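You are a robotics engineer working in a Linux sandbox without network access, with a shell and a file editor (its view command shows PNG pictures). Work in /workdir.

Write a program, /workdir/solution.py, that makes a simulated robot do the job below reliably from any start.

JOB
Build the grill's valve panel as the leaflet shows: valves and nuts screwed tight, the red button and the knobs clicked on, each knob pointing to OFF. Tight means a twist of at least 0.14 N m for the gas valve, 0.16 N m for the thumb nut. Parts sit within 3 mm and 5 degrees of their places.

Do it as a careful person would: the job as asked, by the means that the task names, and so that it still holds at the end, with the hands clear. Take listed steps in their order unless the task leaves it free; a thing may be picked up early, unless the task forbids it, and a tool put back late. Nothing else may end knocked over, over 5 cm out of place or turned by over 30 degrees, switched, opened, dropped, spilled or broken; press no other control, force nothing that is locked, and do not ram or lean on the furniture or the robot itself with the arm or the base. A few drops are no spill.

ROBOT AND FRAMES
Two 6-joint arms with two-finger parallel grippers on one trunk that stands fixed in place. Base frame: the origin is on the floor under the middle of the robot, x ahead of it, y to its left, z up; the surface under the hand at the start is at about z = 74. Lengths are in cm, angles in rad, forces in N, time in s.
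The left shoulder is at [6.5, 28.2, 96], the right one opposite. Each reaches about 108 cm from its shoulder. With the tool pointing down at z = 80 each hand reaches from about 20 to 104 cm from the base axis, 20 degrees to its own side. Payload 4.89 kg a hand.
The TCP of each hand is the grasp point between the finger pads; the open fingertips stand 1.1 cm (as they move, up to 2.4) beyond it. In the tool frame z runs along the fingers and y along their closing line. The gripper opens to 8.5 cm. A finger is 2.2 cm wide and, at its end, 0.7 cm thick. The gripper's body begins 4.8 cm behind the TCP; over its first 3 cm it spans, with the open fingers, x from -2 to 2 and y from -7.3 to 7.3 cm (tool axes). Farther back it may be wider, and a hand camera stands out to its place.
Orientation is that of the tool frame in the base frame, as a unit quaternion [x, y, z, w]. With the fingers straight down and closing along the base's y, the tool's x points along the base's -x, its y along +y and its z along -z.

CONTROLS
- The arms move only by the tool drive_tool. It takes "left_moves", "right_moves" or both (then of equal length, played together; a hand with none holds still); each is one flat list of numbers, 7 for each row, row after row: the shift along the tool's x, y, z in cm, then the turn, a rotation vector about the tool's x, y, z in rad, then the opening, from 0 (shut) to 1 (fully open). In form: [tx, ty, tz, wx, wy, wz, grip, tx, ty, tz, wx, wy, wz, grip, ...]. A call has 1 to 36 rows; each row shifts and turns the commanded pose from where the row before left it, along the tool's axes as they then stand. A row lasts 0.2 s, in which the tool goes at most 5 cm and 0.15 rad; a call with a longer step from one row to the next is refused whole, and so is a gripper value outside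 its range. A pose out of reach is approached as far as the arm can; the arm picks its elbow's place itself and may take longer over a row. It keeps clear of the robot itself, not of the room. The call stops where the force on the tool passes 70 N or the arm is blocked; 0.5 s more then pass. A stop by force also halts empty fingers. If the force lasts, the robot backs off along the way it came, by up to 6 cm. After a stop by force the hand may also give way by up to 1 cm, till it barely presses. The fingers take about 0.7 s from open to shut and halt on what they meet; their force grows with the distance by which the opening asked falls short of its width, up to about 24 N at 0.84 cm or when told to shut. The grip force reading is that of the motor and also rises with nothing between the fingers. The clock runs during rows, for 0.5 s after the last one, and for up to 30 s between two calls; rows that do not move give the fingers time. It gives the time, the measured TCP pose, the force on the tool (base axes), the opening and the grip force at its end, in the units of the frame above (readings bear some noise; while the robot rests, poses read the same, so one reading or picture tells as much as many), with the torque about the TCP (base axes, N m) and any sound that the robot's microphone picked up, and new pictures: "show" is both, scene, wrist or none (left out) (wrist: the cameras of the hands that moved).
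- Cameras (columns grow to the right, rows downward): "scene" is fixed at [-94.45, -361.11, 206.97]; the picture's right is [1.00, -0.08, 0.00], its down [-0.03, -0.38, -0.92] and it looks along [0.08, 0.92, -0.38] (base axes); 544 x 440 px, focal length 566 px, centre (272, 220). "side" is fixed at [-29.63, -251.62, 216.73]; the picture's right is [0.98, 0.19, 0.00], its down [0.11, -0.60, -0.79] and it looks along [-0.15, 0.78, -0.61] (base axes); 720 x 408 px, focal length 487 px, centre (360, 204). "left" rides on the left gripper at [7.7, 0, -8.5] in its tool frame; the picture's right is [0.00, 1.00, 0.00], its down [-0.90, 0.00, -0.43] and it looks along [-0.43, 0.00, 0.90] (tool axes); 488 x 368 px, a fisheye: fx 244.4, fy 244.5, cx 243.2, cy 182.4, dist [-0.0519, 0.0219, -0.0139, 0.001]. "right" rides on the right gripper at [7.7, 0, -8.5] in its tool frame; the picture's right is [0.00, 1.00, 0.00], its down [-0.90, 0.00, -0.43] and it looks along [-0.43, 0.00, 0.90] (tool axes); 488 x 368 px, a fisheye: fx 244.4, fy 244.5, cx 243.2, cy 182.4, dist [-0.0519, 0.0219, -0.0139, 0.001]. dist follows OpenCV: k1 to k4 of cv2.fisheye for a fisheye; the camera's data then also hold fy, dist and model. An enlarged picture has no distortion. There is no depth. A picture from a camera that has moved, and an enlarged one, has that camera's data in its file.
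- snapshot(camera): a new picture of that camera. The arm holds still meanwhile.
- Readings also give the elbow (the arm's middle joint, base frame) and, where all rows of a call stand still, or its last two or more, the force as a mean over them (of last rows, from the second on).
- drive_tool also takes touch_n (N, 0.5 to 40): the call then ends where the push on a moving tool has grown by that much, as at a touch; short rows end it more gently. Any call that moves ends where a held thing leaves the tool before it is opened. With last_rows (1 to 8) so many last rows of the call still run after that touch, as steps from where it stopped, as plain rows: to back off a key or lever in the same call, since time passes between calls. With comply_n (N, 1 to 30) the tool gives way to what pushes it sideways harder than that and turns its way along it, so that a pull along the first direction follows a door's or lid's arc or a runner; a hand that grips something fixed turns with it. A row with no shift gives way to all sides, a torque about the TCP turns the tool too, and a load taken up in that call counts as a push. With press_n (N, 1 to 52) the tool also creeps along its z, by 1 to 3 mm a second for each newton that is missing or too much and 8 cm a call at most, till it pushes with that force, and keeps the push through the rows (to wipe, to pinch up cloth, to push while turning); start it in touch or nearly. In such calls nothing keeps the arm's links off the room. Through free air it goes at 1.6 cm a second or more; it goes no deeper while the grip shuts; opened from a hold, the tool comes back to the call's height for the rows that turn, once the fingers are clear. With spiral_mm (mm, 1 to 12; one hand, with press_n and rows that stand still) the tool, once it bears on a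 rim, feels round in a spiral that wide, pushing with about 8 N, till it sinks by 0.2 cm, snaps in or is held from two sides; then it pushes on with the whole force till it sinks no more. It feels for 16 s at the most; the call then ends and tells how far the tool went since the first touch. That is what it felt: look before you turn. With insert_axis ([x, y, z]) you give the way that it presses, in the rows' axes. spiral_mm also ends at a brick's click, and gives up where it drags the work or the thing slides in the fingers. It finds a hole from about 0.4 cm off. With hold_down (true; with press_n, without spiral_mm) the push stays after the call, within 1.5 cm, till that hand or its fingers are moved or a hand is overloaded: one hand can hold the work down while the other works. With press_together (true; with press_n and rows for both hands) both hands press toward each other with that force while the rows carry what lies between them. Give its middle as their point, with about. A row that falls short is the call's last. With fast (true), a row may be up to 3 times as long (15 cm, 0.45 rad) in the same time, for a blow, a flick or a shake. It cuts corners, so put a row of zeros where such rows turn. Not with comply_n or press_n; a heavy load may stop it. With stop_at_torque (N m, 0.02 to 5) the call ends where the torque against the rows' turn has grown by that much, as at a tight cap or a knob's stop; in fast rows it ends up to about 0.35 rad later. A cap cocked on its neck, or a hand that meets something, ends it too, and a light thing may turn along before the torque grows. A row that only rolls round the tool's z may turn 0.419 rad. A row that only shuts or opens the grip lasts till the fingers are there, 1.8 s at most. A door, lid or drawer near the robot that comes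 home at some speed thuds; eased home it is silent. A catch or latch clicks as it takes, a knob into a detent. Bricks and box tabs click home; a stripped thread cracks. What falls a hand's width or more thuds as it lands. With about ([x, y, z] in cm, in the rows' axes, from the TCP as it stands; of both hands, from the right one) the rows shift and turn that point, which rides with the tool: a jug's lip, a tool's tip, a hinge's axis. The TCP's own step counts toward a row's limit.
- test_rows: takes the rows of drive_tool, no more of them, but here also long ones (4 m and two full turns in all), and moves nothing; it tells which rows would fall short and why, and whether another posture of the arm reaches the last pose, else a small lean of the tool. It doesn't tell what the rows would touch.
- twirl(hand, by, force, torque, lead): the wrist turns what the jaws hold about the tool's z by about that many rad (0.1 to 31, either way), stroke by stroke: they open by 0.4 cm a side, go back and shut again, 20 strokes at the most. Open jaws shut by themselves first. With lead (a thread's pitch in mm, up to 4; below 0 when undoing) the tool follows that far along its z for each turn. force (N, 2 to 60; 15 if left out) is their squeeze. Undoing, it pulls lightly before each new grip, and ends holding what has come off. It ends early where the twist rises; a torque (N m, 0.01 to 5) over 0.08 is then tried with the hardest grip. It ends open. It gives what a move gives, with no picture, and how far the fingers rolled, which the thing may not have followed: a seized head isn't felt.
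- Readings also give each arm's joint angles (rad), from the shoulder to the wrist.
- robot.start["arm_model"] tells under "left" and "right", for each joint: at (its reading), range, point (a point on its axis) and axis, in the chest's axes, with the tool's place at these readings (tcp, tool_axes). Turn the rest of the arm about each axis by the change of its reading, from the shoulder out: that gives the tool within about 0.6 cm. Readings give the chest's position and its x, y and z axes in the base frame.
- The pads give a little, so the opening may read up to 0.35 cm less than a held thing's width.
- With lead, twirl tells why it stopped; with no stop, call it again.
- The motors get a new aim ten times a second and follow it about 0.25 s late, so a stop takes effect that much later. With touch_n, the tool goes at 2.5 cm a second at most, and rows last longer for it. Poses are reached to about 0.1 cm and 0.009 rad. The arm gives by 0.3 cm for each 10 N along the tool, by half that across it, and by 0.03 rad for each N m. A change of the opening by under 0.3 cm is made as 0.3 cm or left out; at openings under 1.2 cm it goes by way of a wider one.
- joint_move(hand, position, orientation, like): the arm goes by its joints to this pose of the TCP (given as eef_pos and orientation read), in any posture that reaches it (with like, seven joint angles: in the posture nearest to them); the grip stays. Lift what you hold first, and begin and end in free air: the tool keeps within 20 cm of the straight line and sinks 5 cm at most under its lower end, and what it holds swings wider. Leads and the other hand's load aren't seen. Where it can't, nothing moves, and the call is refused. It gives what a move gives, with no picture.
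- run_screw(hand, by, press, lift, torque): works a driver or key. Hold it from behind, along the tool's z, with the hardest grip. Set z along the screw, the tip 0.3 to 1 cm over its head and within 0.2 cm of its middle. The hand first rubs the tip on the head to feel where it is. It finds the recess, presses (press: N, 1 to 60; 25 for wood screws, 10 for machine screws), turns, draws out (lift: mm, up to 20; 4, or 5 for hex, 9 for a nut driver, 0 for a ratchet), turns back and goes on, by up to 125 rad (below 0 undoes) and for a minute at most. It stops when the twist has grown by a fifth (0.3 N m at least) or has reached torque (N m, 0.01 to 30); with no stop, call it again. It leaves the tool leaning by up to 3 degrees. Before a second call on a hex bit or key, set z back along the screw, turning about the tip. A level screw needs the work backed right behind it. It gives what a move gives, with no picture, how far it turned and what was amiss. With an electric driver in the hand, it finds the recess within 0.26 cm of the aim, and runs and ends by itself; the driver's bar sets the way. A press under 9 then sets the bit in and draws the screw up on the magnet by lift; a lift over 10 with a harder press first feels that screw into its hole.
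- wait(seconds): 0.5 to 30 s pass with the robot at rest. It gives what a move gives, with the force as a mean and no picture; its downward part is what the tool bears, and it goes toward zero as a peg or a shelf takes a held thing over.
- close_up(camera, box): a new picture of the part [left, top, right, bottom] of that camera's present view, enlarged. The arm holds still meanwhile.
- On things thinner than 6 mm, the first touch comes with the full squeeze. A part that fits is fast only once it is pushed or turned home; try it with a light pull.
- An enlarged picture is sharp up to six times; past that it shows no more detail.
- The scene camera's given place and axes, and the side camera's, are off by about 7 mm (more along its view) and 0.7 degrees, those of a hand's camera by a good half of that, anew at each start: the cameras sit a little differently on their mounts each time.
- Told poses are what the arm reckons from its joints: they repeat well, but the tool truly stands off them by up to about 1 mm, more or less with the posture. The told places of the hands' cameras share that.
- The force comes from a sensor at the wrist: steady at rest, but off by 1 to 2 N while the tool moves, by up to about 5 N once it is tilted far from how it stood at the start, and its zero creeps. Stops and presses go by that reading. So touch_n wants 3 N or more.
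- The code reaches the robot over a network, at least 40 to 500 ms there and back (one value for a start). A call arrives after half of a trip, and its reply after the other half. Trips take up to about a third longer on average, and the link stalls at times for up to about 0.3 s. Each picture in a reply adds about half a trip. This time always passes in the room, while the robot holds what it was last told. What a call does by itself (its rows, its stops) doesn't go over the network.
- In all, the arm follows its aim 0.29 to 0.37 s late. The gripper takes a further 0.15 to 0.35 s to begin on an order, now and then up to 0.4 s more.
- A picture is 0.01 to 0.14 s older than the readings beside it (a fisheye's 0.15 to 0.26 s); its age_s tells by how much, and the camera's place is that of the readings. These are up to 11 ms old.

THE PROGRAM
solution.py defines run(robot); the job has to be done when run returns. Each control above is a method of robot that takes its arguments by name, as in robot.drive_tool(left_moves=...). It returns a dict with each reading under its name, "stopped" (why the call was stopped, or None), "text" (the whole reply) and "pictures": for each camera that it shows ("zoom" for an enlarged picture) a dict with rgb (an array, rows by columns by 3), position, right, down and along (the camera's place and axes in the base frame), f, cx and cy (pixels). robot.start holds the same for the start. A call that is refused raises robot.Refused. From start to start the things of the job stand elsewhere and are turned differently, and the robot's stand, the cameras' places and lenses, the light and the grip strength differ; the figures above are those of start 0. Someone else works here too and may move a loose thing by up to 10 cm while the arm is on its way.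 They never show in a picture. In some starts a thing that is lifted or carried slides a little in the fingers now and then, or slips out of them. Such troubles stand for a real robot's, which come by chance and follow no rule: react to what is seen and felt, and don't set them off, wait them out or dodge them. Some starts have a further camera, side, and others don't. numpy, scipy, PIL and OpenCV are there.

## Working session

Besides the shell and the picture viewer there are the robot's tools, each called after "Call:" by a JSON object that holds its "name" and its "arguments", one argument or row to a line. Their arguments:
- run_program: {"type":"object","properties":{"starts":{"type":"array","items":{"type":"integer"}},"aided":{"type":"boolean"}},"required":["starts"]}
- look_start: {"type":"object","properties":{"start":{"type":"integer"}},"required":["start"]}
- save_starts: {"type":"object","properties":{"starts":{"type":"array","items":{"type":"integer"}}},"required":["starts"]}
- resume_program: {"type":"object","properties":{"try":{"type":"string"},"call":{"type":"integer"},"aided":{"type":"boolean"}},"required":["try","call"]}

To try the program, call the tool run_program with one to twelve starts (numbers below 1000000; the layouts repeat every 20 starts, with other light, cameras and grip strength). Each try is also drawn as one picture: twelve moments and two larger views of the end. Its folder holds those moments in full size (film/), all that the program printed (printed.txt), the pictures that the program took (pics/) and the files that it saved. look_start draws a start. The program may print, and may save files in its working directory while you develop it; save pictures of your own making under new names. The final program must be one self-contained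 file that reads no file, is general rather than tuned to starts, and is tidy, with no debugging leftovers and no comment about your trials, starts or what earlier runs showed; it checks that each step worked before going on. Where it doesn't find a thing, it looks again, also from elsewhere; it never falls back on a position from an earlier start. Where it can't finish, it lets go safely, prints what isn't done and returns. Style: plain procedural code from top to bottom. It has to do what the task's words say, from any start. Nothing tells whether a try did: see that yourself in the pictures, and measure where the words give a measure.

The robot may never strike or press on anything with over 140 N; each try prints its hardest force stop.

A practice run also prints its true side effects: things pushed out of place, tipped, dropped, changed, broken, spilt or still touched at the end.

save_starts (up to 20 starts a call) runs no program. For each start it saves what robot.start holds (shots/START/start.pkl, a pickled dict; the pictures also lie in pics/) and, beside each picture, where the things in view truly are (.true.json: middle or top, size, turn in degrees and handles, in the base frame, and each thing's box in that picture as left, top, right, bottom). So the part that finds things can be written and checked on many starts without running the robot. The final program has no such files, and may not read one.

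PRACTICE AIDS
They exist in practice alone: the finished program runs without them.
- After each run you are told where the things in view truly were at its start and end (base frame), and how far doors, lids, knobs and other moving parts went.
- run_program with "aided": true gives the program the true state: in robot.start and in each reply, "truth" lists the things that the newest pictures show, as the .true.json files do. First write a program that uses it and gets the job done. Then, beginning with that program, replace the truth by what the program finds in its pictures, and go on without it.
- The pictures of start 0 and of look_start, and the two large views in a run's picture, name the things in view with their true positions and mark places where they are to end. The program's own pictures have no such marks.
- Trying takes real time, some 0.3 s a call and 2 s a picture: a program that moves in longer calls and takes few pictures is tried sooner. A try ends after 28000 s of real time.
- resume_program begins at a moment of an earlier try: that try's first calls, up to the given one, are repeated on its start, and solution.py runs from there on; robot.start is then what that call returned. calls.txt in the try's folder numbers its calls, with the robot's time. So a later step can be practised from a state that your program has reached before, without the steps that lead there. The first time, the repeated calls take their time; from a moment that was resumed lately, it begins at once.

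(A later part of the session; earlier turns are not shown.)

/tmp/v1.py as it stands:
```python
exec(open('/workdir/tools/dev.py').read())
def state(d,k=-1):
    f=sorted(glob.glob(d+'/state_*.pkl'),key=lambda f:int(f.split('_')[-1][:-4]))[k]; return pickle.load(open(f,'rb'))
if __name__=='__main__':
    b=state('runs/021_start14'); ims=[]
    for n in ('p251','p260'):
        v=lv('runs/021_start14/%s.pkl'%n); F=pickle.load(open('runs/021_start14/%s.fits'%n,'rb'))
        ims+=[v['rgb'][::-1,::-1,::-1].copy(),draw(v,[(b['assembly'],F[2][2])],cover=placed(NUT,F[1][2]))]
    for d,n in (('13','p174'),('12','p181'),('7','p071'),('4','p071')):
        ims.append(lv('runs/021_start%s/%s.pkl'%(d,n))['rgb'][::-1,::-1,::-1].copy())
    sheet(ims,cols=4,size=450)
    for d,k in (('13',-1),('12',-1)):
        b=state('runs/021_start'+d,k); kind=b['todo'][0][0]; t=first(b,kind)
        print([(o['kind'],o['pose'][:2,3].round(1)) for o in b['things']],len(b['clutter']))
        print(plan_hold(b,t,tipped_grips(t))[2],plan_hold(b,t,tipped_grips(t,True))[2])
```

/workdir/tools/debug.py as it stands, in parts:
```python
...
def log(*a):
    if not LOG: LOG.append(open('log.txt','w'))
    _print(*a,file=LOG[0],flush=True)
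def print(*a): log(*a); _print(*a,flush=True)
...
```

```bash
cd /workdir; grep -n '== mount knob' runs/021_start4/log.txt; awk '/== mount knob/{c++} c>=1' runs/021_start4/log.txt | cut -c1-220 | grep -v '^   fit \(plate\|manifold\)' | head -150
```

```text
683:== mount knob -8.8 00:41:59
720:== mount knob -2.4 00:42:26
759:== mount knob -2.4 00:43:39
811:== mount knob -2.4 00:44:43
834:== mount knob 4.0 00:45:08
== mount knob -8.8 00:41:59
   #515 t 1778.8 r [ 67.52 -32.69  83.55] y-0.7 t0.1 F [ 0.3 -2.  -0.9] T [0.29 0.03 0.  ] w 6.05
   fit knob p169 0.79 [ 67.49 -32.5   73.97] y-0.0 t0.0 moved [-0.08  0.1   0.  ] [0.  0.  0.3]
   fit knob p169 0.83 [ 67.49 -32.5   73.97] y-112.9 t0.0 moved [ 0.    0.   -0.01] [ 0.   0.  -0.4]
   #517 t 1780.9 r [ 67.53 -32.56  83.57] y6.8 t0.1 F [-0.1 -1.9 -1. ] T [ 0.26 -0.03  0.01] w 4.43
   #518 t 1781.8 r [ 67.43 -32.48  83.58] y7.3 t0.1 F [ 0.1 -2.1 -0.9] T [0.31 0.02 0.01] w 4.43
   #519 t 1782.7 r [ 67.52 -32.56  83.56] y7.3 t0.1 F [-0.4 -1.7 -1. ] T [ 0.25 -0.07 -0.01] w 4.43
   #520 t 1783.5 r [ 67.43 -32.47  83.56] y6.8 t0.5 F [ 0.  -1.9 -1.3] T [ 0.28 -0.01  0.  ] w 4.43
   #521 t 1787.0 r [ 67.43 -32.49  77.14] y6.8 t0.1 F [-0.1 -1.6 -0.7] T [ 0.22 -0.02  0.  ] w 4.43
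   #522 t 1788.7 r [ 67.44 -32.51  77.04] y6.8 t0.1 F [-0.2 -1.6 -1.1] T [ 0.22 -0.03  0.01] w 2.96
   #523 t 1790.2 r [ 67.44 -32.48  80.03] y6.8 t0.1 F [-0.2 -1.9 -1.7] T [ 0.26 -0.04 -0.01] w 2.96
   #524 t 1795.1 r [52.6   5.25 88.78] y31.1 t0.1 F [-0.1 -1.9 -1.3] T [ 0.27 -0.04 -0.01] w 2.96
   fit knob p170 0.83 [52.65  5.33 85.72] y-88.5 t0.7 moved [0.01 0.05 0.01] [-0.4 -0.6  0.1]
   fit knob p170 0.83 [52.64  5.34 85.71] y-87.9 t0.0 moved [-0.01  0.01 -0.  ] [0.  0.  0.6]
>> hold knob right [ 0.07  0.05 -3.07] y-119.0 t0.1 slid [-0.02  0.05 -0.01]
   fit assembly p170 0.70 [51.83 -4.14 73.95] y-88.4 t0.0 moved [-0.08 -0.01 -0.05] [0.  0.  0.1]
   fit stem p170 0.73 [51.57  4.68 73.95] y-88.4 t0.0 moved [-0.01  0.03  0.  ] [ 0.  0. -0.]
   #526 t 1796.9 r [51.5   4.58 87.18] y30.6 t0.1 F [ 0.3 -1.9 -1.4] T [0.27 0.04 0.  ] w 2.96
   #527 t 1800.6 r [51.52  4.58 85.58] y30.6 t0.2 F [ 0.  -1.9 -0.9] T [ 0.28 -0.01  0.  ] w 2.96 stopped in row 16 (right hand): TOUCH; 
   #528 t 1802.5 r [51.55  4.61 85.57] y30.6 t0.1 F [-1.2 -2.7  5.2] T [ 0.25  0.   -0.01] w 2.96
>> gap knob 0.15
   #529 t 1804.4 r [51.54  4.62 85.55] y30.6 t0.3 F [ 0.1 -3.2 11.5] T [ 0.27  0.   -0.01] w 2.96
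   #530 t 1806.3 r [51.55  4.57 85.44] y30.6 t0.1 F [-5.2 -6.  25.4] T [ 0.1   0.11 -0.04] w 2.96 heard: snap
   #531 t 1807.4 r [51.55  4.57 85.45] y30.6 t0.1 F [-2.3 -3.6  9.9] T [ 0.21 -0.01 -0.04] w 2.96
   #532 t 1809.3 r [51.55  4.57 85.44] y30.6 t0.1 F [ 0.2 -1.7 -1.3] T [0.25 0.02 0.  ] w 4.07
   #533 t 1811.0 r [51.47  4.58 88.97] y30.6 t0.1 F [-0.3 -1.8 -1.8] T [ 0.26 -0.06 -0.01] w 4.07
   #534 t 1812.3 r [51.56  4.56 89.48] y30.6 t0.1 F [-0.3 -1.9 -1.5] T [ 0.26 -0.05 -0.02] w 4.07
   fit knob p171 0.79 [51.57  4.65 82.42] y-88.8 t0.2 moved [-0.03 -0.    0.04] [ 0.1 -0.1 -0.4]
   fit knob p171 0.79 [51.57  4.65 82.42] y-88.8 t0.3 moved [-0. -0.  0.] [ 0. -0. -0.]
   fit assembly p173 0.23 [50.77 -4.05 73.88] y-96.6 t0.0 moved [ 0.12  0.04 -0.08] [ 0.   0.  -0.4]
   fit assembly p173 0.34 [51.31 -4.18 74.  ] y-92.5 t0.0 moved [ 0.27 -0.04  0.05] [0.  0.  1.1]
   fit assembly p173 0.68 [51.79 -4.15 74.05] y-88.8 t0.0 moved [ 0.35 -0.01  0.09] [0.  0.  2.2]
   fit assembly p173 0.76 [51.83 -4.17 73.97] y-88.6 t0.0 moved [ 0.   -0.03  0.02] [ 0.   0.  -0.2]
   fit assembly p173 0.51 [51.86 -4.16 73.97] y-87.1 t0.0 moved [-0.36 -0.04  0.02] [ 0.   0.  -1.3]
>> manifold True [ 0.   -0.03  0.02] -0.2
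>> seat knob [-0.02 -0.05  0.05] y-0.3 t0.3
== state 10_537 call 537
== mount knob -2.4 00:42:26
   #538 t 1821.7 r [ 32.17 -18.57  83.71] y-0.2 t0.3 F [-0.1 -1.7 -1.1] T [ 0.23 -0.03 -0.01] w 5.96
   fit knob p174 0.81 [ 32.08 -18.48  74.  ] y-0.5 t0.0 moved [-0.06  0.02 -0.01] [ 0.   0.  -0.2]
   fit knob p174 0.84 [ 32.08 -18.48  74.02] y38.9 t0.0 moved [-0.01 -0.    0.02] [0.  0.  0.4]
   #540 t 1823.1 r [ 32.15 -18.47  83.71] y-6.1 t0.3 F [ 0.  -1.8 -1.3] T [ 0.25 -0.01 -0.03] w 4.37
   #541 t 1824.0 r [ 32.09 -18.47  83.59] y-6.1 t0.3 F [-0.2 -1.9 -1.4] T [ 0.27 -0.04  0.  ] w 4.37
   #542 t 1827.5 r [ 32.05 -18.47  77.2 ] y-6.1 t0.2 F [-0.3 -1.6 -1.5] T [ 0.22 -0.06  0.  ] w 4.37
   #543 t 1829.2 r [ 32.06 -18.47  77.21] y-6.1 t0.2 F [-0.2 -1.7 -1.6] T [ 0.23 -0.06  0.01] w 2.96
   #544 t 1830.7 r [ 32.07 -18.48  80.09] y-6.1 t0.2 F [-0.3 -2.  -2.3] T [ 0.26 -0.06  0.  ] w 2.96
   #545 t 1834.5 r [46.54 -6.33 87.63] y-103.5 t0.4 F [-0.4 -2.  -1.4] T [ 0.28 -0.08 -0.01] w 4.16
>> dropped knob row 10 of 23 [45.4 -7.3 84.5] y-51.1 t0.1
Trying again: dropped the knob.
   #546 t 1835.6 l [ 53.06  58.97 106.02] y0.1 t0.3 F [-2.4  0.2  0.7] T [-0.04 -0.37  0.01] w 8.53
   #547 t 1837.7 r [ 46.51  -6.46 106.02] y-103.4 t0.2 F [ 0.3 -1.8 -1.9] T [ 0.26  0.03 -0.01] w 4.16
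   #548 t 1842.7 r [ 52.88 -59.08 105.89] y-0.1 t0.1 F [-0.3 -1.6 -1.8] T [ 0.21 -0.05  0.  ] w 8.48
   #549 t 1845.4 l [ 66.72  37.68 106.04] y0.1 t0.3 F [-2.7  0.5  0.5] T [-0.09 -0.38  0.01] w 8.53
   #551 t 1848.2 l [ 66.69  11.7  106.05] y0.1 t0.3 F [-2.5  0.4  0.5] T [-0.07 -0.37 -0.01] w 8.53
   #553 t 1850.8 l [ 44.75  11.77 106.02] y0.1 t0.3 F [-2.   0.5  0.4] T [-0.08 -0.3   0.01] w 8.53
   #555 t 1853.6 l [ 44.71  37.74 106.01] y0.1 t0.3 F [-2.4 -0.4  0.2] T [ 0.04 -0.36 -0.01] w 8.53
   #557 t 1856.4 l [ 53.07  59.06 106.05] y0.1 t0.1 F [-2.3 -0.3  0.4] T [ 0.01 -0.34  0.  ] w 8.53
   #558 t 1859.2 r [ 66.74 -37.74 105.99] y-0.1 t0.1 F [-0.8 -2.3 -1.8] T [ 0.33 -0.13  0.  ] w 8.48
   #560 t 1862.0 r [ 66.73 -11.71 106.07] y-0.1 t0.1 F [ 0.2 -2.2 -1.7] T [0.3 0.  0. ] w 8.48
   #562 t 1864.5 r [ 44.69 -11.72 106.06] y-0.1 t0.2 F [ 0.3 -2.  -1.5] T [ 0.27  0.03 -0.01] w 8.48
   #564 t 1867.4 r [ 44.72 -37.65 106.  ] y-0.1 t0.2 F [ 0.3 -1.5 -1.6] T [ 0.2   0.04 -0.01] w 8.48
   manifold [51.95 -4.16 73.93] y-88.5 t0.0 0.79 0.51
   leaflet [68.59  2.39 73.8 ] y97.3 t0.0 0.74 0.91
   board [46.38 15.97 73.94] y178.0 t0.0 0.85 0.93
   button [ 32.88 -36.92  73.99] y0.7 t0.0 0.81 0.91
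   knob [ 42.95 -10.45  73.93] y0.6 t0.0 0.84 0.82
   knob [ 51.04 -26.97  73.92] y-0.3 t0.0 0.84 0.78
   #566 t 1881.2 r [ 42.94 -10.55  85.63] y-74.5 t0.3 F [ 0.  -2.  -1.1] T [ 0.26 -0.01  0.  ] w 8.48
   #568 t 1885.1 r [ 42.91 -10.55  82.98] y-0.0 t0.3 F [-0.1 -2.2 -1.7] T [ 0.3  -0.02 -0.01] w 8.48
   #570 t 1889.1 r [ 42.88 -10.49  85.66] y74.7 t0.2 F [ 0.  -2.2 -2.3] T [ 0.3  -0.02 -0.02] w 8.48
>> examine knob [ 42.9 -10.5  74. ] -> (array([ 42.9, -10.4,  75.1]), 0) truth [([42.9, -10.4, 75.2], 0)]
   #572 t 1905.6 r [ 51.   -27.05  83.06] y-74.2 t0.4 F [ 0.  -1.8 -1.3] T [ 0.24 -0.01 -0.01] w 8.48
   #574 t 1909.2 r [ 51.01 -27.05  83.07] y-0.1 t0.0 F [-0.3 -2.2 -1.6] T [ 0.29 -0.06 -0.01] w 8.48
   #576 t 1912.9 r [ 51.01 -27.03  83.01] y74.4 t0.1 F [-0.1 -1.8 -1.4] T [ 0.25 -0.02 -0.01] w 8.48
>> examine knob [ 51. -27.  74.] -> (array([ 51. , -27. ,  75.1]), 0) truth [([50.9, -27.1, 75.2], 0)]
== state 10_577 call 577
== mount knob -2.4 00:43:39
   #578 t 1928.1 r [ 42.9  -10.37  83.53] y-0.3 t0.0 F [-0.1 -2.2 -1.8] T [ 0.29 -0.03 -0.02] w 6.01
   fit knob p189 0.79 [ 42.91 -10.38  73.98] y-0.4 t0.0 moved [ 0.   -0.01  0.01] [0. 0. 0.]
   fit knob p189 0.82 [ 42.9  -10.38  73.99] y-39.2 t0.0 moved [-0.01  0.    0.02] [0.  0.  0.3]
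   #580 t 1930.2 r [ 42.9  -10.37  83.53] y5.7 t0.0 F [ 0.  -2.1 -1.8] T [ 0.29 -0.01 -0.01] w 4.41
   #581 t 1933.7 r [ 42.94 -10.36  77.1 ] y5.7 t0.0 F [ 0.1 -2.  -1.3] T [ 0.27  0.01 -0.01] w 4.41
   #582 t 1935.3 r [ 42.94 -10.36  77.12] y5.7 t0.0 F [-0.2 -2.1 -1.1] T [ 0.26 -0.02 -0.01] w 2.96
   #583 t 1936.8 r [ 42.92 -10.38  80.05] y5.7 t0.0 F [-0.3 -1.9 -2.4] T [ 0.26 -0.07 -0.02] w 2.96
   #584 t 1940.2 r [52.73 -2.57 88.83] y-43.5 t0.1 F [-0.2 -1.8 -1.9] T [ 0.23 -0.04 -0.01] w 2.96
   fit knob p190 0.83 [52.74 -2.5  85.67] y-88.6 t0.4 moved [ 0.05  0.07 -0.04] [ 0.1 -0.5 -0. ]
   fit knob p190 0.83 [52.73 -2.5  85.66] y-89.0 t0.1 moved [-0.01 -0.   -0.  ] [-0.   0.  -0.5]
>> hold knob right [-0.05  0.05 -3.17] y-45.5 t0.0 slid [0.01 0.07 0.04]
   fit assembly p190 0.70 [51.88 -4.13 74.05] y-88.3 t0.0 moved [-0.07  0.03  0.12] [0.  0.  0.2]
   fit stem p190 0.72 [51.77 -1.71 74.05] y-88.3 t0.0 moved [-0.04  0.03  0.  ] [ 0.  0. -0.]
   #586 t 1942.2 r [51.76 -1.8  87.4 ] y-43.0 t0.1 F [ 0.4 -2.4 -1.9] T [ 0.34  0.03 -0.02] w 2.96
   #587 t 1946.2 r [51.78 -1.78 85.64] y-43.0 t0.1 F [ 0.2 -2.  -0.8] T [0.27 0.03 0.  ] w 2.96 stopped in row 17 (right hand): TOUCH; 
   #588 t 1948.1 r [51.79 -1.76 85.63] y-43.1 t0.2 F [ 0.5 -3.   7.1] T [ 0.24  0.03 -0.01] w 2.96
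>> gap knob 0.02
   #589 t 1950.0 r [51.8  -1.76 85.62] y-43.1 t0.1 F [-2.5 -4.3 12.1] T [0.23 0.11 0.  ] w 2.96
   #590 t 1951.9 r [51.8  -1.81 85.53] y-43.2 t0.2 F [-6.5 -6.9 25.9] T [ 0.22  0.13 -0.12] w 2.96 heard: snap
   #591 t 1953.0 r [51.8  -1.82 85.53] y-43.2 t0.2 F [-2.7 -3.9  8.2] T [ 0.26  0.05 -0.21] w 2.96
   #592 t 1955.1 r [51.8  -1.82 85.53] y-43.3 t0.2 F [ 0.1 -2.5 -1.7] T [0.33 0.02 0.  ] w 4.03
   #593 t 1956.8 r [51.8  -1.82 89.06] y-42.8 t0.2 F [ 0.4 -2.3 -2.2] T [0.3  0.06 0.  ] w 4.03
   #594 t 1958.1 r [51.8  -1.81 89.58] y-43.3 t0.2 F [-0.3 -2.2 -2.7] T [ 0.29 -0.05 -0.02] w 4.03
   fit knob p191 0.77 [51.79 -1.73 82.42] y-84.0 t0.2 moved [-0.02  0.02  0.05] [-0.   0.   4.7]
   fit knob p191 0.78 [51.79 -1.72 82.42] y-83.8 t0.2 moved [-0.    0.    0.01] [ 0.  -0.   0.2]
   fit assembly p193 0.23 [51.64 -4.03 74.05] y-95.3 t0.0 moved [0.09 0.09 0.  ] [0.  0.  0.7]
   fit assembly p193 0.43 [51.77 -4.11 73.97] y-89.8 t0.0 moved [ 0.11  0.02 -0.08] [0.  0.  3.7]
   fit assembly p193 0.72 [51.91 -4.12 73.9 ] y-88.4 t0.0 moved [ 0.14  0.01 -0.15] [0.  0.  2.5]
   fit assembly p193 0.72 [51.91 -4.12 73.9 ] y-88.4 t0.0 moved [ 0.03  0.01 -0.15] [ 0.   0.  -0.1]
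   fit assembly p193 0.72 [51.91 -4.12 73.9 ] y-88.4 t0.0 moved [-0.08  0.01 -0.15] [ 0.   0.  -2.7]
>> manifold True [ 0.03  0.01 -0.15] -0.1
>> seat knob [ 0.   -0.05  0.12] y4.6 t0.2
Trying again: the knob does not sit in its place.
   #598 t 1965.0 l [ 53.07  59.01 106.05] y0.1 t0.1 F [-2.5  0.   0.2] T [-0.02 -0.36 -0.01] w 8.53
   #599 t 1966.9 r [ 51.81  -1.83 105.98] y-43.3 t0.2 F [ 0.  -2.3 -2.5] T [ 0.3   0.   -0.02] w 4.03
   #600 t 1972.2 r [ 53.18 -58.98 105.88] y-0.1 t0.0 F [ 0.1 -1.5 -2.2] T [ 0.2   0.01 -0.01] w 8.48
   #601 t 1975.7 l [ 59.33  37.86 106.12] y-74.5 t0.2 F [-2.1  0.6  0.2] T [-0.09 -0.3   0.01] w 8.53
   #603 t 1978.5 l [ 59.28  11.82 106.  ] y-74.5 t0.1 F [-2.3  0.2  0.4] T [-0.04 -0.31  0.  ] w 8.53
   #605 t 1982.0 l [ 37.29  11.88 105.97] y0.2 t0.2 F [-1.9  0.2  0.5] T [-0.05 -0.3  -0.01] w 8.53
   #607 t 1984.8 l [ 37.28  37.87 106.  ] y0.2 t0.2 F [-2.  -0.1  0.2] T [ 0.  -0.3  0. ] w 8.53
   #609 t 1987.8 l [ 53.04  58.86 106.01] y-0.3 t0.3 F [-2.4 -0.2  0.6] T [ 0.01 -0.37 -0.01] w 8.53
   #610 t 1991.3 r [ 59.2  -37.89 106.04] y74.7 t0.3 F [ 0.1 -1.8 -2. ] T [ 0.25  0.01 -0.01] w 8.48
   #612 t 1994.1 r [ 59.08 -11.88 106.06] y74.7 t0.3 F [ 0.4 -2.3 -2.3] T [ 0.32  0.04 -0.01] w 8.48
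   #614 t 1997.6 r [ 37.39 -11.86 106.11] y-0.2 t0.3 F [ 0.8 -2.  -2.2] T [0.27 0.12 0.  ] w 8.48
   #616 t 2000.4 r [ 37.33 -37.86 106.2 ] y-0.1 t0.3 F [ 0.1 -1.6 -2.1] T [ 0.21  0.   -0.01] w 8.48
   manifold [51.94 -4.19 73.89] y-88.5 t0.0 0.79 0.56
   leaflet [68.64  2.43 74.35] y96.9 t0.0 0.84 0.94
   board [46.51 16.01 73.94] y178.5 t0.0 0.83 0.95
   button [ 32.86 -36.95  73.99] y-0.6 t0.0 0.82 0.90
   knob [ 51.01 -27.01  73.97] y-0.5 t0.0 0.84 0.79
== state 10_617 call 617
== mount knob -2.4 00:44:43
   #618 t 2018.5 r [51.79 -1.74 91.88] y6.3 t0.2 F [ 0.4 -2.5 -2.1] T [ 0.34  0.03 -0.01] w 6.01
   fit knob p202 0.78 [51.79 -1.74 82.4 ] y-83.9 t0.0 moved [-0.09  0.04  0.11] [ 0.   0.  -0.2]
   fit knob p202 0.78 [51.78 -1.74 82.43] y-83.9 t0.0 moved [-0.01 -0.    0.02] [0. 0. 0.]
   #620 t 2020.0 r [51.79 -1.75 91.89] y6.3 t0.2 F [ 0.5 -2.3 -2.1] T [ 0.3   0.05 -0.01] w 4.41
   #621 t 2023.5 r [51.74 -1.73 85.49] y6.3 t0.2 F [ 0.6 -1.8 -1.8] T [0.24 0.09 0.01] w 4.41
   #622 t 2025.4 r [51.74 -1.77 85.5 ] y6.3 t0.3 F [ 0.5 -5.3 -1.4] T [ 0.18 -0.01 -0.01] w 3.0
   #623 t 2026.6 r [51.78 -1.77 85.5 ] y4.8 t0.4 F [ 1.  -1.9 -1.8] T [ 0.22 -0.04 -0.12] w 3.0 stopped in row 3 (right hand): TOUCH; 
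   #624 t 2028.5 r [51.77 -1.77 85.5 ] y4.4 t0.2 F [ 1.6 -6.1  6.7] T [0.07 0.02 0.1 ] w 3.0
>> gap knob 0.14
   #625 t 2029.6 r [51.77 -1.77 85.5 ] y4.4 t0.4 F [-0.2 -5.8  3.2] T [0.2  0.06 0.02] w 3.0
   #626 t 2031.9 r [51.77 -1.78 85.5 ] y4.4 t0.3 F [ 0.  -2.1 -2.4] T [ 0.3  -0.01  0.  ] w 4.07
   #627 t 2033.5 r [51.75 -1.72 89.32] y4.4 t0.3 F [ 0.4 -1.9 -2.6] T [0.25 0.06 0.  ] w 4.07
   fit knob p203 0.79 [51.77 -1.73 82.42] y-84.0 t0.3 moved [-0.05  0.02 -0.01] [0.1 0.  1.9]
   fit knob p203 0.79 [51.77 -1.73 82.42] y-83.9 t0.3 moved [-0. -0.  0.] [0.  0.  0.1]
   fit assembly p205 0.22 [51.66 -4.16 73.95] y-95.2 t0.0 moved [0.05 0.01 0.06] [0.  0.  1.1]
   fit assembly p205 0.32 [51.78 -4.08 73.96] y-92.2 t0.0 moved [0.06 0.1  0.07] [0.  0.  1.4]
   fit assembly p205 0.73 [51.84 -4.13 74.  ] y-88.5 t0.0 moved [0.01 0.06 0.11] [0.  0.  2.6]
   fit assembly p205 0.73 [51.84 -4.13 74.  ] y-88.5 t0.0 moved [-0.09  0.06  0.11] [0. 0. 0.]
   fit assembly p205 0.73 [51.84 -4.13 74.  ] y-88.5 t0.0 moved [-0.2   0.05  0.11] [ 0.   0.  -2.5]
>> manifold True [-0.09  0.06  0.11] 0.0
>> seat knob [-0.   -0.01  0.02] y4.6 t0.3
```

```bash
cd /workdir; cat runs/021_start4/printed.txt | tail -30; cat > /tmp/kn.py <<'EOF'
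import re,glob,numpy as np
rows=[]
for f in sorted(glob.glob('/workdir/runs/0[12]*/log.txt')):
    L=open(f).read().split('\n'); V={}; cur=None; tz=None
    for i,l in enumerate(L):
        if m:=re.match(r'== mount (\w+) (\S+)',l): cur=(m[1],m[2])
        if 'snap' in l and cur and cur[0]=='knob':
            t=lambda s: float(re.search(r'T \[(.*?)\]',s)[1].split()[2])
            try: tz=(t(L[i-1]),t(l),t(L[i+1]))
            except Exception: tz=None
        if m:=re.match(r'>> seat (\w+) \[(.*)\] y(\S+) t(\S+)',l):
            if m[1]=='valve': V[cur[1]]=float(m[3])
            if m[1]=='knob' and cur[1] in V: rows.append((f.split('/')[-2],cur[1],V[cur[1]],float(m[3]),tz))
for r in sorted(rows,key=lambda r:(r[2]+30)%60): print(r[0],r[1],'valve mod60 %.1f'%((r[2]+30)%60-30),'knob %.1f'%r[3],r[4])
EOF
python /tmp/kn.py
```

```text
Trying again: dropped the valve.
Trying again: the valve is not where it should be.
Trying again: dropped the valve.
Trying again: dropped the valve.
Trying again: dropped the valve.
Trying again: dropped the plate.
Trying again: the nut is not where it should be.
Trying again: dropped the knob.
Trying again: the knob does not sit in its place.
The panel is built.
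017_start13 4.0 valve mod60 -29.5 knob -0.1 (0.04, 0.09, 0.02)
017_start12 4.0 valve mod60 -29.3 knob 0.0 (0.0, 0.13, 0.25)
017_start9 -2.4 valve mod60 -29.2 knob 0.2 (0.02, -0.05, -0.01)
017_start11 4.0 valve mod60 -29.1 knob -0.5 (0.01, 0.05, 0.06)
017_start11 -8.8 valve mod60 -28.8 knob 0.5 (0.01, 0.08, 0.06)
017_start14 -8.8 valve mod60 -28.8 knob 0.4 (0.0, -0.06, -0.09)
017_start14 4.0 valve mod60 -28.5 knob -0.2 (0.01, 0.03, 0.04)
017_start7 4.0 valve mod60 -28.4 knob 0.1 (0.0, 0.06, 0.01)
017_start3 -8.8 valve mod60 -28.3 knob 1.6 (-0.01, 0.03, 0.06)
019_start23 4.0 valve mod60 -28.2 knob 0.1 (0.0, -0.01, -0.01)
019_start18 -8.8 valve mod60 -28.1 knob 0.2 (0.0, 0.05, 0.01)
019_start6 4.0 valve mod60 -28.0 knob 0.0 (0.0, -0.06, -0.06)
017_start10 4.0 valve mod60 -27.7 knob 0.1 (-0.04, -0.05, -0.04)
019_start19 4.0 valve mod60 -27.6 knob -0.1 (0.0, 0.1, 0.17)
015_start4 4.0 valve mod60 -27.5 knob -0.6 (0.01, 0.25, 0.04)
017_start13 -8.8 valve mod60 -27.5 knob 0.1 (0.01, 0.04, 0.06)
019_start16 4.0 valve mod60 -27.5 knob -0.7 (0.01, 0.07, 0.08)
019_start23 -8.8 valve mod60 -27.5 knob 1.4 (-0.01, -0.01, -0.01)
021_start7 -8.8 valve mod60 -27.4 knob 0.2 (0.05, -0.09, 0.02)
019_start18 4.0 valve mod60 -27.2 knob -0.3 (0.01, -0.17, -0.03)
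021_start4 -8.8 valve mod60 -26.6 knob -0.3 (-0.01, -0.04, -0.04)
015_start4 -8.8 valve mod60 -26.4 knob -0.2 (0.01, 0.07, 0.08)
019_start1 4.0 valve mod60 -26.4 knob -0.1 (-0.02, -0.08, -0.11)
019_start15 -8.8 valve mod60 -26.3 knob 0.7 (-0.01, 0.12, 0.15)
017_start5 -8.8 valve mod60 -26.1 knob 1.2 (0.02, -0.02, -0.22)
019_start10 -8.8 valve mod60 -26.0 knob 0.8 (-0.01, -0.02, -0.09)
019_start28 4.0 valve mod60 -26.0 knob 0.3 (0.0, -0.03, -0.06)
021_start4 4.0 valve mod60 -25.7 knob 0.0 (0.0, -0.03, -0.19)
019_start10 4.0 valve mod60 -25.4 knob 0.3 (-0.01, -0.06, -0.02)
019_start17 -8.8 valve mod60 -25.3 knob 0.4 (0.0, -0.08, -0.16)
019_start22 4.0 valve mod60 -25.2 knob -0.4 (0.01, -0.09, -0.01)
019_start15 4.0 valve mod60 -25.1 knob -0.3 (0.0, 0.0, -0.05)
019_start17 4.0 valve mod60 -24.9 knob 1.1 (0.01, 0.0, 0.23)
021_start7 4.0 valve mod60 -24.9 knob -0.8 (-0.03, 0.02, 0.08)
015_start1 -8.8 valve mod60 -2.6 knob 0.2 (-0.01, -0.09, -0.1)
017_start7 -2.4 valve mod60 0.8 knob -0.3 (-0.02, 0.08, 0.02)
017_start14 -2.4 valve mod60 1.6 knob -0.2 (0.02, 0.12, 0.08)
017_start10 -2.4 valve mod60 1.7 knob 0.8 (0.0, 0.11, 0.06)
015_start1 -2.4 valve mod60 1.8 knob 0.0 (0.01, 0.05, 0.05)
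019_start15 -2.4 valve mod60 2.0 knob -0.1 (-0.01, -0.04, -0.03)
017_start7 -8.8 valve mod60 2.1 knob 0.4 (0.04, -0.1, -0.11)
019_start1 -2.4 valve mod60 2.2 knob 0.9 (0.0, 0.0, 0.04)
019_start28 -2.4 valve mod60 2.3 knob 0.2 (0.01, -0.05, -0.09)
021_start7 -2.4 valve mod60 2.3 knob -0.3 (-0.02, 0.03, 0.23)
019_start10 -2.4 valve mod60 2.5 knob 1.0 (0.01, 0.3, 0.28)
019_start16 -2.4 valve mod60 2.5 knob -0.1 (0.0, -0.03, -0.03)
021_start4 -2.4 valve mod60 2.5 knob 4.6 (0.0, -0.12, -0.21)
021_start4 -2.4 valve mod60 2.5 knob 4.6 (0.0, -0.12, -0.21)
019_start16 -8.8 valve mod60 2.6 knob 1.1 (0.01, -0.02, -0.03)
019_start6 -8.8 valve mod60 2.6 knob 0.4 (0.02, -0.09, -0.04)
017_start5 -2.4 valve mod60 2.7 knob 0.3 (0.0, 0.0, 0.0)
017_start12 -8.8 valve mod60 2.7 knob 0.7 (0.03, 0.05, 0.04)
019_start17 -2.4 valve mod60 2.7 knob 0.4 (0.02, 0.0, -0.01)
019_start19 -8.8 valve mod60 2.8 knob -0.5 (-0.01, 0.11, 0.19)
019_start19 -2.4 valve mod60 2.8 knob -0.1 (0.01, 0.11, 0.3)
017_start11 -2.4 valve mod60 2.9 knob -0.0 (0.01, 0.02, 0.04)
017_start13 -2.4 valve mod60 2.9 knob -1.0 (0.01, 0.06, 0.09)
019_start23 -2.4 valve mod60 2.9 knob -0.5 (-0.01, -0.05, -0.05)
019_start18 -2.4 valve mod60 3.1 knob -0.3 (0.0, 0.15, 0.02)
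019_start28 -8.8 valve mod60 3.4 knob -0.1 (0.01, 0.04, 0.06)
015_start4 -2.4 valve mod60 3.5 knob -0.4 (0.02, 0.06, 0.1)
019_start6 -2.4 valve mod60 3.6 knob 0.4 (0.01, 0.0, -0.07)
017_start3 -2.4 valve mod60 3.7 knob -0.2 (0.0, -0.02, -0.02)
017_start9 -8.8 valve mod60 3.7 knob 0.4 (0.0, 0.03, 0.01)
019_start22 -2.4 valve mod60 5.7 knob -0.8 (0.02, -0.09, -0.04)
019_start22 -8.8 valve mod60 6.0 knob -0.1 (-0.01, -0.06, -0.07)
017_start12 -2.4 valve mod60 9.1 knob 0.0 (-0.01, 0.04, 0.01)
015_start1 4.0 valve mod60 14.4 knob 0.8 (0.0, 0.04, 0.03)
017_start10 -8.8 valve mod60 26.7 knob 0.4 (0.0, -0.02, -0.02)
017_start3 4.0 valve mod60 28.8 knob 0.1 (0.0, -0.02, -0.01)
017_start9 4.0 valve mod60 29.7 knob -0.8 (-0.01, 0.05, 0.04)
019_start1 -8.8 valve mod60 29.7 knob -0.2 (0.0, 0.04, 0.0)
017_start5 4.0 valve mod60 29.9 knob 0.2 (0.02, -0.01, -0.06)
```

```bash
cd /workdir; cat > /tmp/kn2.py <<'EOF'
import re,glob,numpy as np
np.set_printoptions(precision=1,suppress=True,linewidth=170)
rows=[]
def P(l):
    m=re.search(r' ([lr]) \[(.*?)\] y(\S+) t\S+ F \[(.*?)\] T \[(.*?)\]',l)
    return m[1],np.array(m[2].split(),float),float(m[3]),np.array(m[4].split(),float),np.array(m[5].split(),float)
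for f in sorted(glob.glob('/workdir/runs/0[12]*/log.txt')):
    L=open(f).read().split('\n'); cur=None; seq=None
    for i,l in enumerate(L):
        if m:=re.match(r'== mount (\w+) (\S+)',l): cur=(m[1],m[2]); seq=None
        if 'TOUCH' in l and cur: touch=i
        if 'snap' in l and cur and cur[0] in('knob','button'):
            seq=[P(x) for x in L[touch-1:i+2] if x.startswith('   #')]
        if m:=re.match(r'>> seat (\w+) \[(.*)\] y(\S+) t(\S+)',l):
            if seq: rows.append((cur[0],f.split('/')[-2],float(m[3]),seq))
for k,d,y,seq in sorted(rows,key=lambda r:(r[0],r[2])):
    if k=='button': print('button',[round(s[3][2]-seq[0][3][2]) for s in seq[1:]],end='; '); continue
    a=np.radians(seq[0][2]); R=np.array([[np.cos(a),np.sin(a)],[-np.sin(a),np.cos(a)]])
    print(d,'%5.1f'%y,seq[0][0],'hy %4d'%seq[0][2],*[np.append(R@(s[3]-seq[0][3])[:2],(s[3]-seq[0][3])[2]) for s in seq[2:-1]],'dz %.2f'%(seq[-2][1]-seq[1][1])[2])
EOF
python /tmp/kn2.py
```

```text
button [1, 12, 3]; button [0, 1]; button [0, 9, 3]; button [1, 11, 5]; button [1, 12, 3]; button [1, 13, 4]; button [0, 12, 2]; button [2, 11, 5]; button [1, 6, 11, 5]; button [0, 1]; button [1, 13, 3]; button [1, 10, 6]; button [0, 11, 4]; button [1, 9]; button [1, 11, 3]; button [1, 10, 3]; button [1, 12, 3]; button [1, 11, 4]; button [1, 12, 3]; button [1, 12, 3]; button [-1, 11, 0]; button [0, 13, 4]; button [0, 10, 3]; 017_start13  -1.0 r hy   73 [-3.   2.3 11.9] [-6.9  4.7 26.4] dz -0.17
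017_start9  -0.8 r hy  -92 [ 1.8 -2.7 12.5] [ 3.  -5.4 24.6] dz -0.32
019_start22  -0.8 r hy   14 [-3.1 -1.1 12.2] [-6.5 -1.5 26.2] dz -0.11
021_start7  -0.8 r hy  119 [0.6 0.9 8.6] [ 0.3  2.8 13.3] [-0.1  5.9 27.9] dz -0.14
019_start16  -0.7 r hy  118 [-0.   3.1  9.6] [ 0.   4.  14.1] [ 1.2  9.4 26.1] dz -1.01
015_start4  -0.6 r hy   48 [-2.6  0.7 11.9] [-6.6  2.  26.8] dz -0.13
017_start11  -0.5 l hy   65 [ 0.5  3.5 13.1] [ 0.9  6.7 25.3] dz -0.22
019_start19  -0.5 r hy -133 [ 2.6 -1.1  9.5] [ 7.  -2.2 24.4] dz -0.19
019_start23  -0.5 r hy   93 [ 0.2 -0.  11.1] [-3.1  3.2 23.9] dz -0.19
015_start4  -0.4 r hy   17 [-2.8 -0.9 11.9] [-6.5 -1.8 26. ] dz -0.15
019_start22  -0.4 r hy   14 [-3.4 -0.9 11.7] [-7.1 -2.4 26.2] dz -0.12
017_start7  -0.3 r hy   40 [-0.9 -0.3 -1. ] [-6.6 -1.8 13.2] [-12.1  -1.2  25.4] dz -0.61
019_start15  -0.3 r hy   96 [2.6 0.1 7.2] [ 2.5  1.4 12.5] [ 1.7  5.3 26.1] dz -0.69
019_start18  -0.3 r hy   40 [-3.4  0.8 12.2] [-5.4  3.1 25.3] dz -0.25
019_start18  -0.3 r hy  -19 [-1.7 -1.7 12.8] [-4.4 -4.3 27.3] dz -0.12
021_start4  -0.3 r hy   30 [-1.7  0.1  6.6] [-0.8 -1.  12.9] [-6.8 -0.7 26.8] dz -0.14
021_start7  -0.3 r hy   44 [-0.1 -0.2  7.6] [-0.8 -1.2 13.9] [-4.  -0.3 25.8] dz -0.15
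015_start4  -0.2 r hy -131 [ 3.2  0.3 11.1] [ 6.5 -0.5 25. ] dz -0.12
017_start14  -0.2 r hy -134 [ 2.5 -0.7 12.3] [ 5.6 -1.9 26. ] dz -0.12
017_start14  -0.2 r hy   90 [-1.6  3.  11.8] [-2.4  6.9 26.3] dz -0.13
017_start3  -0.2 r hy   95 [-2.   1.9 13.4] [-4.5  4.9 25.7] dz -0.25
017_start13  -0.1 r hy  149 [0.4 2.5 1.3] [ 3.4  4.8 11.5] [ 4.5 10.2 25.8] dz -1.08
019_start1  -0.1 r hy  -73 [ 1.1 -3.6 13.7] [ 1.9 -7.1 24.9] dz -0.23
019_start15  -0.1 r hy   -8 [-1.7 -1.2  9.9] [-4.2 -6.2 24.9] dz -0.11
019_start16  -0.1 r hy  164 [1.2 1.1 9.6] [ 1.9  1.5 11.9] [ 4.9  4.3 25.6] dz -1.06
019_start19  -0.1 r hy  121 [ 0.9  1.9 11.1] [ 3.1  4.8 24.5] dz -0.15
019_start19  -0.1 r hy  121 [-0.1  3.7 11.6] [ 0.3  7.2 24.2] dz -0.16
019_start22  -0.1 l hy   74 [ 0.6  0.1 -0.5] [ 1.2  2.7 11.1] [ 1.7  8.5 23.9] dz -1.03
019_start28  -0.1 r hy   52 [-0.4  0.5 11.4] [-6.3  2.9 26.5] dz -0.18
015_start1   0.0 r hy  -26 [-0.1 -0.  12.9] [-2.6 -6.5 24.7] dz -0.28
017_start11  -0.0 r hy   -9 [-1.6 -1.5 12.1] [-1.5 -2.9 24. ] dz -0.29
017_start12   0.0 r hy -164 [3.4 3.4 1.8] [ 6.8  3.5 13. ] [12.8  7.6 27.1] dz -1.10
017_start12   0.0 r hy  120 [-0.4  2.  12.4] [-1.6  6.9 25.8] dz -0.16
019_start6   0.0 r hy   93 [-2.2  2.7 12.4] [-4.   5.5 26.4] dz -0.26
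021_start4   0.0 r hy  -13 [1.3 0.3 9.7] [ 0.3 -0.  13.8] [-2.2 -3.7 28.3] dz -0.55
017_start10   0.1 r hy   -2 [ 0.  -2.1 13. ] [-5.  -4.5 26.5] dz -0.12
017_start13   0.1 r hy -166 [-0.4  1.1  0.6] [ 2.4  2.1 12.5] [ 6.6  6.4 25.4] dz -1.02
017_start3   0.1 r hy  -24 [ 1.1 -2.  10.9] [-0.6 -6.1 25.3] dz -0.24
017_start7   0.1 r hy -168 [-2.  -0.   1.8] [ 0.   0.7 12.8] [ 3.9  2.5 27. ] dz -1.04
019_start23   0.1 r hy  -10 [-0.7 -0.2  0.6] [ 0.4 -3.2 12.1] [-1.8 -5.4 24.2] dz -1.03
015_start1   0.2 r hy  -71 [ 1.2  0.4 13.6] [ 0.6 -5.3 25.2] dz -0.30
017_start5   0.2 r hy  118 [ 0.5  2.4 11.4] [-0.9  6.  26.6] dz -0.33
017_start9   0.2 r hy   42 [-0.2 -1.   9.3] [-3.5 -0.2 22.9] dz -0.29
019_start18   0.2 r hy -169 [ 2.1  1.5 11.4] [ 6.5  3.5 26.4] dz -0.18
019_start28   0.2 r hy   67 [-2.4  1.8 11.6] [-6.2  4.1 25.4] dz -0.11
021_start7   0.2 l hy -121 [ 0.1 -2.4  7.9] [-0.4 -3.7 12.3] [-0.2 -8.  27.8] dz -0.11
017_start5   0.3 l hy -166 [ 1.9 -1.4 11.3] [ 4.5 -4.3 24.4] dz -0.17
019_start10   0.3 r hy   -1 [ 1.   0.9 12.3] [-2.1 -3.7 25.3] dz -0.22
019_start28   0.3 r hy  -67 [ 1.5 -0.6 13. ] [ 1.9 -3.7 25.6] dz -0.14
017_start10   0.4 r hy  -77 [ 1.  -2.  12.3] [ 3.5 -5.  26.5] dz -0.12
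017_start14   0.4 r hy -118 [2.2 1.1 1. ] [ 5.   0.2 11.8] [10.1 -3.7 25.8] dz -1.03
017_start7   0.4 l hy -123 [0.1 0.6 0.8] [-0.1 -1.3 12.1] [-0.3 -5.7 25.6] dz -1.07
017_start9   0.4 r hy  102 [-0.5  3.2 12.8] [-0.7  6.6 25.3] dz -0.12
019_start17   0.4 r hy   52 [-1.   1.6 11.6] [-4.7  4.6 25.8] dz -0.11
019_start17   0.4 r hy  -82 [ 1.  -1.4 11.2] [ 5.  -5.5 25.2] dz -0.14
019_start6   0.4 l hy -131 [ 0.6 -2.  10.9] [ 1.4 -5.9 25.4] dz -0.16
019_start6   0.4 r hy -160 [ 2.6  1.2 11.9] [ 5.4  2.4 25.1] dz -0.27
017_start11   0.5 r hy  -68 [ 0.8 -2.4 11.9] [ 4.3 -7.  25.3] dz -0.13
017_start12   0.7 l hy  -28 [-2.  -0.5 11.4] [-7.2 -1.3 25.4] dz -0.20
019_start15   0.7 r hy  -64 [ 0.4 -2.   9. ] [ 0.7 -2.7 12.1] [ 4.1 -8.4 26.7] dz -1.02
015_start1   0.8 r hy  -85 [ 1.6 -2.3 11.6] [ 3.9 -6.2 26.9] dz -0.16
017_start10   0.8 l hy  -61 [-2.5  1.9 10.8] [-6.9  0.9 26.2] dz -0.13
019_start10   0.8 r hy  -75 [ 1. -1. 12.] [ 4.3 -3.4 26.3] dz -0.13
019_start1   0.9 r hy  -87 [ 1.6 -2.6 12. ] [ 5.9 -6.5 26.2] dz -0.13
019_start10   1.0 l hy  -60 [-4.1 -0.6 12.6] [-6.7 -2.3 25.5] dz -0.13
019_start16   1.1 r hy  -75 [ 1.  -2.9 11.1] [ 1.7 -6.3 25.4] dz -0.13
019_start17   1.1 r hy  -96 [ 2.5 -1.7 11.4] [ 5.3 -4.6 26.2] dz -0.16
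017_start5   1.2 r hy  148 [ 1.4  3.3 12.6] [ 2.3  7.9 26.5] dz -0.31
019_start23   1.4 r hy  -99 [ 1.1 -0.4 10.9] [ 6.3 -3.3 24.3] dz -0.13
017_start3   1.6 r hy  -98 [1.  1.  0.9] [ 3.5 -1.4 12.5] [ 7.1 -3.5 25.4] dz -1.17
021_start4   4.6 r hy  -43 [ 0.5 -0.4  9. ] [-0.8 -3.4 14. ] [-2.  -8.  27.8] dz -0.11
```

```bash
cd /workdir; for d in runs/01[5-9]_*; do echo "$d: $(grep -h 'Trying again\|Not done\|built' $d/printed.txt | sed 's/Trying again: //' | tr '\n' ' ' | cut -c1-250)"; done; for s in 0 12 13; do echo == $s; cat runs/021_start$s/printed.txt; done
```

```text
runs/015_start1: the button does not sit in its place. no button is to be seen. no button is to be seen. no button is to be seen. Not done: button 
runs/015_start2: the right hand stopped short: out of reach. the right hand stopped short: out of reach. the right hand stopped short: out of reach. the right hand stopped short: out of reach. 
runs/015_start3: the right hand stopped short: out of reach. the right hand stopped short: out of reach. the right hand stopped short: out of reach. the right hand stopped short: out of reach. 
runs/015_start4: the left hand stopped short: out of reach. the button does not sit in its place. no button is to be seen. no button is to be seen. Not done: button 
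runs/016_start4: 
runs/017_start10: the left hand stopped short: out of reach. the fingers met something on their way to the valve. the fingers met something on their way to the valve. the fingers met something on their way to the valve. The panel is built. 
runs/017_start11: The panel is built. 
runs/017_start12: The panel is built. 
runs/017_start13: The panel is built. 
runs/017_start14: The panel is built. 
runs/017_start2: the nut does not sit in its place. the nut did not go onto its pin. the nut did not go onto its pin. the nut did not go onto its pin. Not done: nut, nut, knob, knob, knob, button 
runs/017_start3: the fingers did not get the valve. The panel is built. 
runs/017_start5: the left hand stopped short: out of reach. the fingers did not get the knob. The panel is built. 
runs/017_start6: the fingers did not get the valve. the valve is out of reach. the fingers met something on their way to the valve. the valve is out of reach. Not done: valve, valve, valve, plate, nut, nut, knob, knob, knob, button 
runs/017_start7: The panel is built. 
runs/017_start8: the washer does not sit in its place. no washer is to be seen. no washer is to be seen. no washer is to be seen. Not done: washer, valve, valve, valve, plate, nut, nut, knob, knob, knob, button 
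runs/017_start9: the left hand stopped short: stopped in row 4 (left hand): the held thing left the tool; the commanded pose is now the measured one. The panel is built. 
runs/018_start0: 
runs/018_start1: 
runs/019_start1: forced. forced. forced. forced. forced. forced. The panel is built. 
runs/019_start10: the washer is not where it should be. The panel is built. 
runs/019_start15: the valve slipped out of the fingers. the valve slipped out of the fingers. the fingers did not get the nut. The panel is built. 
runs/019_start16: the fingers did not get the valve. The panel is built. 
runs/019_start17: the washer is not where it should be. the valve is not where it should be. The panel is built. 
runs/019_start18: The panel is built. 
runs/019_start19: the knob slipped out of the fingers. The panel is built. 
runs/019_start22: The panel is built. 
runs/019_start23: The panel is built. 
runs/019_start28: The panel is built. 
runs/019_start6: the knob is not where it should be. The panel is built. 
== 0
Trying again: dropped the washer.
Trying again: dropped the washer.
Trying again: dropped the washer.
Trying again: the fingers did not get the washer.
Trying again: dropped the washer.
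Trying again: there is no room to set the washer down.
Trying again: there is no room to set the washer down.
Could not clear the right hand: there is no room to set the washer down.
Not done: washer, washer, washer, valve, valve, valve, plate, nut, nut, knob, knob, knob, button
== 12
Trying again: dropped the valve.
Trying again: the valve slipped out of the fingers.
Trying again: the valve slipped out of the fingers.
Trying again: dropped the valve.
Trying again: dropped the valve.
Trying again: dropped the nut.
Trying again: the nut is out of reach.
Trying again: the fingers met something on their way to the nut.
Trying again: the fingers met something on their way to the nut.
Trying again: the fingers met something on their way to the nut.
Trying again: the fingers met something on their way to the nut.
Trying again: the fingers met something on their way to the nut.
Trying again: the fingers met something on their way to the nut.
Not done: nut, knob, knob, knob, button
== 13
Trying again: dropped the valve.
Trying again: the valve slipped out of the fingers.
Trying again: dropped the valve.
Trying again: dropped the valve.
Trying again: dropped the valve.
Trying again: the fingers met something on their way to the valve.
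Trying again: the fingers met something on their way to the valve.
Trying again: the fingers met something on their way to the valve.
Trying again: the fingers met something on their way to the valve.
Trying again: the fingers met something on their way to the valve.
Not done: valve, plate, nut, nut, knob, knob, knob, button
```

```bash
cd /workdir; python /tmp/v1.py; grep -n '>> examine\|== mount\|TOUCH\|Trying' runs/021_start13/log.txt | tail -28 | cut -c1-230;  grep -n '>> examine\|== mount\|TOUCH\|Trying' runs/021_start12/log.txt | tail -24 | cut -c1-230
```

```text
[('manifold', array([57.7, -1.8])), ('plate', array([41.1,  3. ])), ('leaflet', array([78.9,  1.6])), ('board', array([59.7, 22.5])), ('button', array([ 52.6, -25.3])), ('knob', array([ 42.2, -29. ])), ('knob', array([ 46.1, -18.4])), ('knob', array([69.8, -7.3])), ('nut', array([ 39.8, -18.3])), ('nut', array([ 50.8, -30. ])), ('valve', array([65.7, -7.7]))] 17200
-0.5405992021184138 -0.453436990443975
[('manifold', array([62.9, 10.2])), ('leaflet', array([81.2, 18.7])), ('board', array([52. , 28.8])), ('button', array([53.3,  6.2])), ('knob', array([72.7,  5.2])), ('knob', array([ 73.2, -12.9])), ('knob', array([ 75.7, -20.8])), ('nut', array([56.2, -2.5]))] 15368
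-0.47355559727040264 -0.4735555972704022
349:>> examine valve [51.6 32.4 74. ] -> (array([52. , 32.3, 75.2]), 0) truth [([52.0, 32.2, 76.4], 0)]
351:== mount valve -2.4 00:32:18
365:   #279 t 747.8 l [57.9   0.67 82.52] y-1.0 t0.2 F [-0.2  0.5  0. ] T [-0.1  0.   0. ] w 2.56 stopped in row 7 (left hand): TOUCH; 
382:== mount valve 4.0 00:33:25
392:Trying again: dropped the valve.
419:>> examine valve [52.8  9.6 74.5] -> (array([52.9,  9.7, 76.2]), 0) truth [([52.9, 9.6, 77.4], 0)]
421:== mount valve 4.0 00:34:38
431:Trying again: dropped the valve.
458:>> examine valve [65.7 -6.3 74. ] -> (array([65.9, -6.3, 75.1]), 90) truth [([66.1, -5.2, 75.3], 90)]
460:== mount valve 4.0 00:35:38
464:   #360 t 1049.9 r [66.1  -5.16 78.85] y-99.7 t32.8 F [ 0.6 -0.3  0.1] T [0.05 0.1  0.02] w 4.32 stopped in row 12 (right hand): TOUCH; 
465:Trying again: the fingers met something on their way to the valve.
492:>> examine valve [65.7 -6.6 74. ] -> (array([65.9, -6.3, 75.1]), 90) truth [([66.1, -5.2, 75.3], 90)]
494:== mount valve 4.0 00:36:22
498:   #390 t 1127.2 r [66.21 -5.03 78.7 ] y-99.4 t32.6 F [-0.4 -1.4 -0.7] T [ 0.14 -0.04  0.09] w 4.39 stopped in row 12 (right hand): TOUCH; 
499:Trying again: the fingers met something on their way to the valve.
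526:>> examine valve [65.7 -6.6 74. ] -> (array([65.9, -6.3, 75.1]), 90) truth [([66.1, -5.2, 75.3], 90)]
528:== mount valve 4.0 00:37:08
535:   #423 t 1210.5 r [66.2  -5.18 78.69] y-99.6 t32.5 F [-0.3 -1.1 -0.3] T [0.1  0.   0.07] w 4.45 stopped in row 12 (right hand): TOUCH; 
536:Trying again: the fingers met something on their way to the valve.
563:>> examine valve [65.7 -6.3 74. ] -> (array([65.9, -6.3, 75.1]), 90) truth [([66.1, -5.2, 75.3], 90)]
565:== mount valve 4.0 00:37:48
570:   #454 t 1287.3 r [66.17 -5.1  78.46] y-100.0 t32.3 F [-0.4 -1.4 -0.3] T [ 0.16 -0.03  0.1 ] w 4.32 stopped in row 12 (right hand): TOUCH; 
571:Trying again: the fingers met something on their way to the valve.
598:>> examine valve [65.7 -6.6 74. ] -> (array([65.9, -6.3, 75.1]), 90) truth [([66.1, -5.2, 75.3], 90)]
600:== mount valve 4.0 00:38:29
604:   #484 t 1367.6 r [66.15 -5.09 77.93] y-99.1 t32.6 F [-0.1 -1.5 -0.5] T [0.17 0.01 0.05] w 4.39 stopped in row 13 (right hand): TOUCH; 
605:Trying again: the fingers met something on their way to the valve.
835:>> examine nut [77.7 33.9 74. ] -> None truth []
836:>> examine nut [ 18.6 -31.2  74. ] -> None truth []
841:>> examine nut [ 76.5 -46.2  74. ] -> None truth []
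845:>> examine nut [56.1 -3.3 74. ] -> (array([56.3, -3.4, 75.2]), 90) truth [([56.3, -3.3, 75.2], 90)]
847:== mount nut 13.6 00:45:57
851:   #618 t 2216.6 r [56.44 -5.06 81.09] y97.9 t32.5 F [-1.7  1.2 -1.3] T [-0.02 -0.17 -0.13] w 3.8 stopped in row 12 (right hand): TOUCH; 
852:Trying again: the fingers met something on their way to the nut.
877:>> examine nut [ 24.6 -27.3  74. ] -> None truth []
881:>> examine nut [78.  38.7 74. ] -> None truth []
887:>> examine nut [56.1 -3.3 74. ] -> (array([56.3, -3.4, 75.1]), 90) truth [([56.3, -3.3, 75.2], 90)]
889:== mount nut 13.6 00:47:22
894:   #664 t 2375.4 r [56.45 -5.1  80.48] y98.1 t32.6 F [-2.2  0.6 -0.5] T [-0.04 -0.19 -0.14] w 3.8 stopped in row 14 (right hand): TOUCH; 
895:Trying again: the fingers met something on their way to the nut.
919:>> examine nut [ 24.3 -16.5  74. ] -> None truth []
920:>> examine nut [ 23.7 -33.3  74. ] -> None truth []
925:>> examine nut [78.  38.7 74. ] -> None truth []
930:>> examine nut [56.1 -3.3 74. ] -> (array([56.3, -3.4, 75.1]), 90) truth [([56.3, -3.3, 75.2], 90)]
932:== mount nut 13.6 00:48:48
937:   #709 t 2524.0 r [56.43 -5.   80.57] y98.4 t32.3 F [-2.2  1.1 -0.3] T [-0.14 -0.17 -0.1 ] w 3.8 stopped in row 13 (right hand): TOUCH; 
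938:Trying again: the fingers met something on their way to the nut.
962:>> examine nut [56.1 -3.6 74. ] -> (array([56.3, -3.4, 75.1]), 90) truth [([56.3, -3.3, 75.2], 90)]
964:== mount nut 13.6 00:49:38
968:   #739 t 2612.0 r [56.45 -5.08 80.52] y97.9 t32.6 F [-2.5  0.1 -0.7] T [-0.02 -0.2  -0.15] w 3.8 stopped in row 13 (right hand): TOUCH; 
969:Trying again: the fingers met something on their way to the nut.
```

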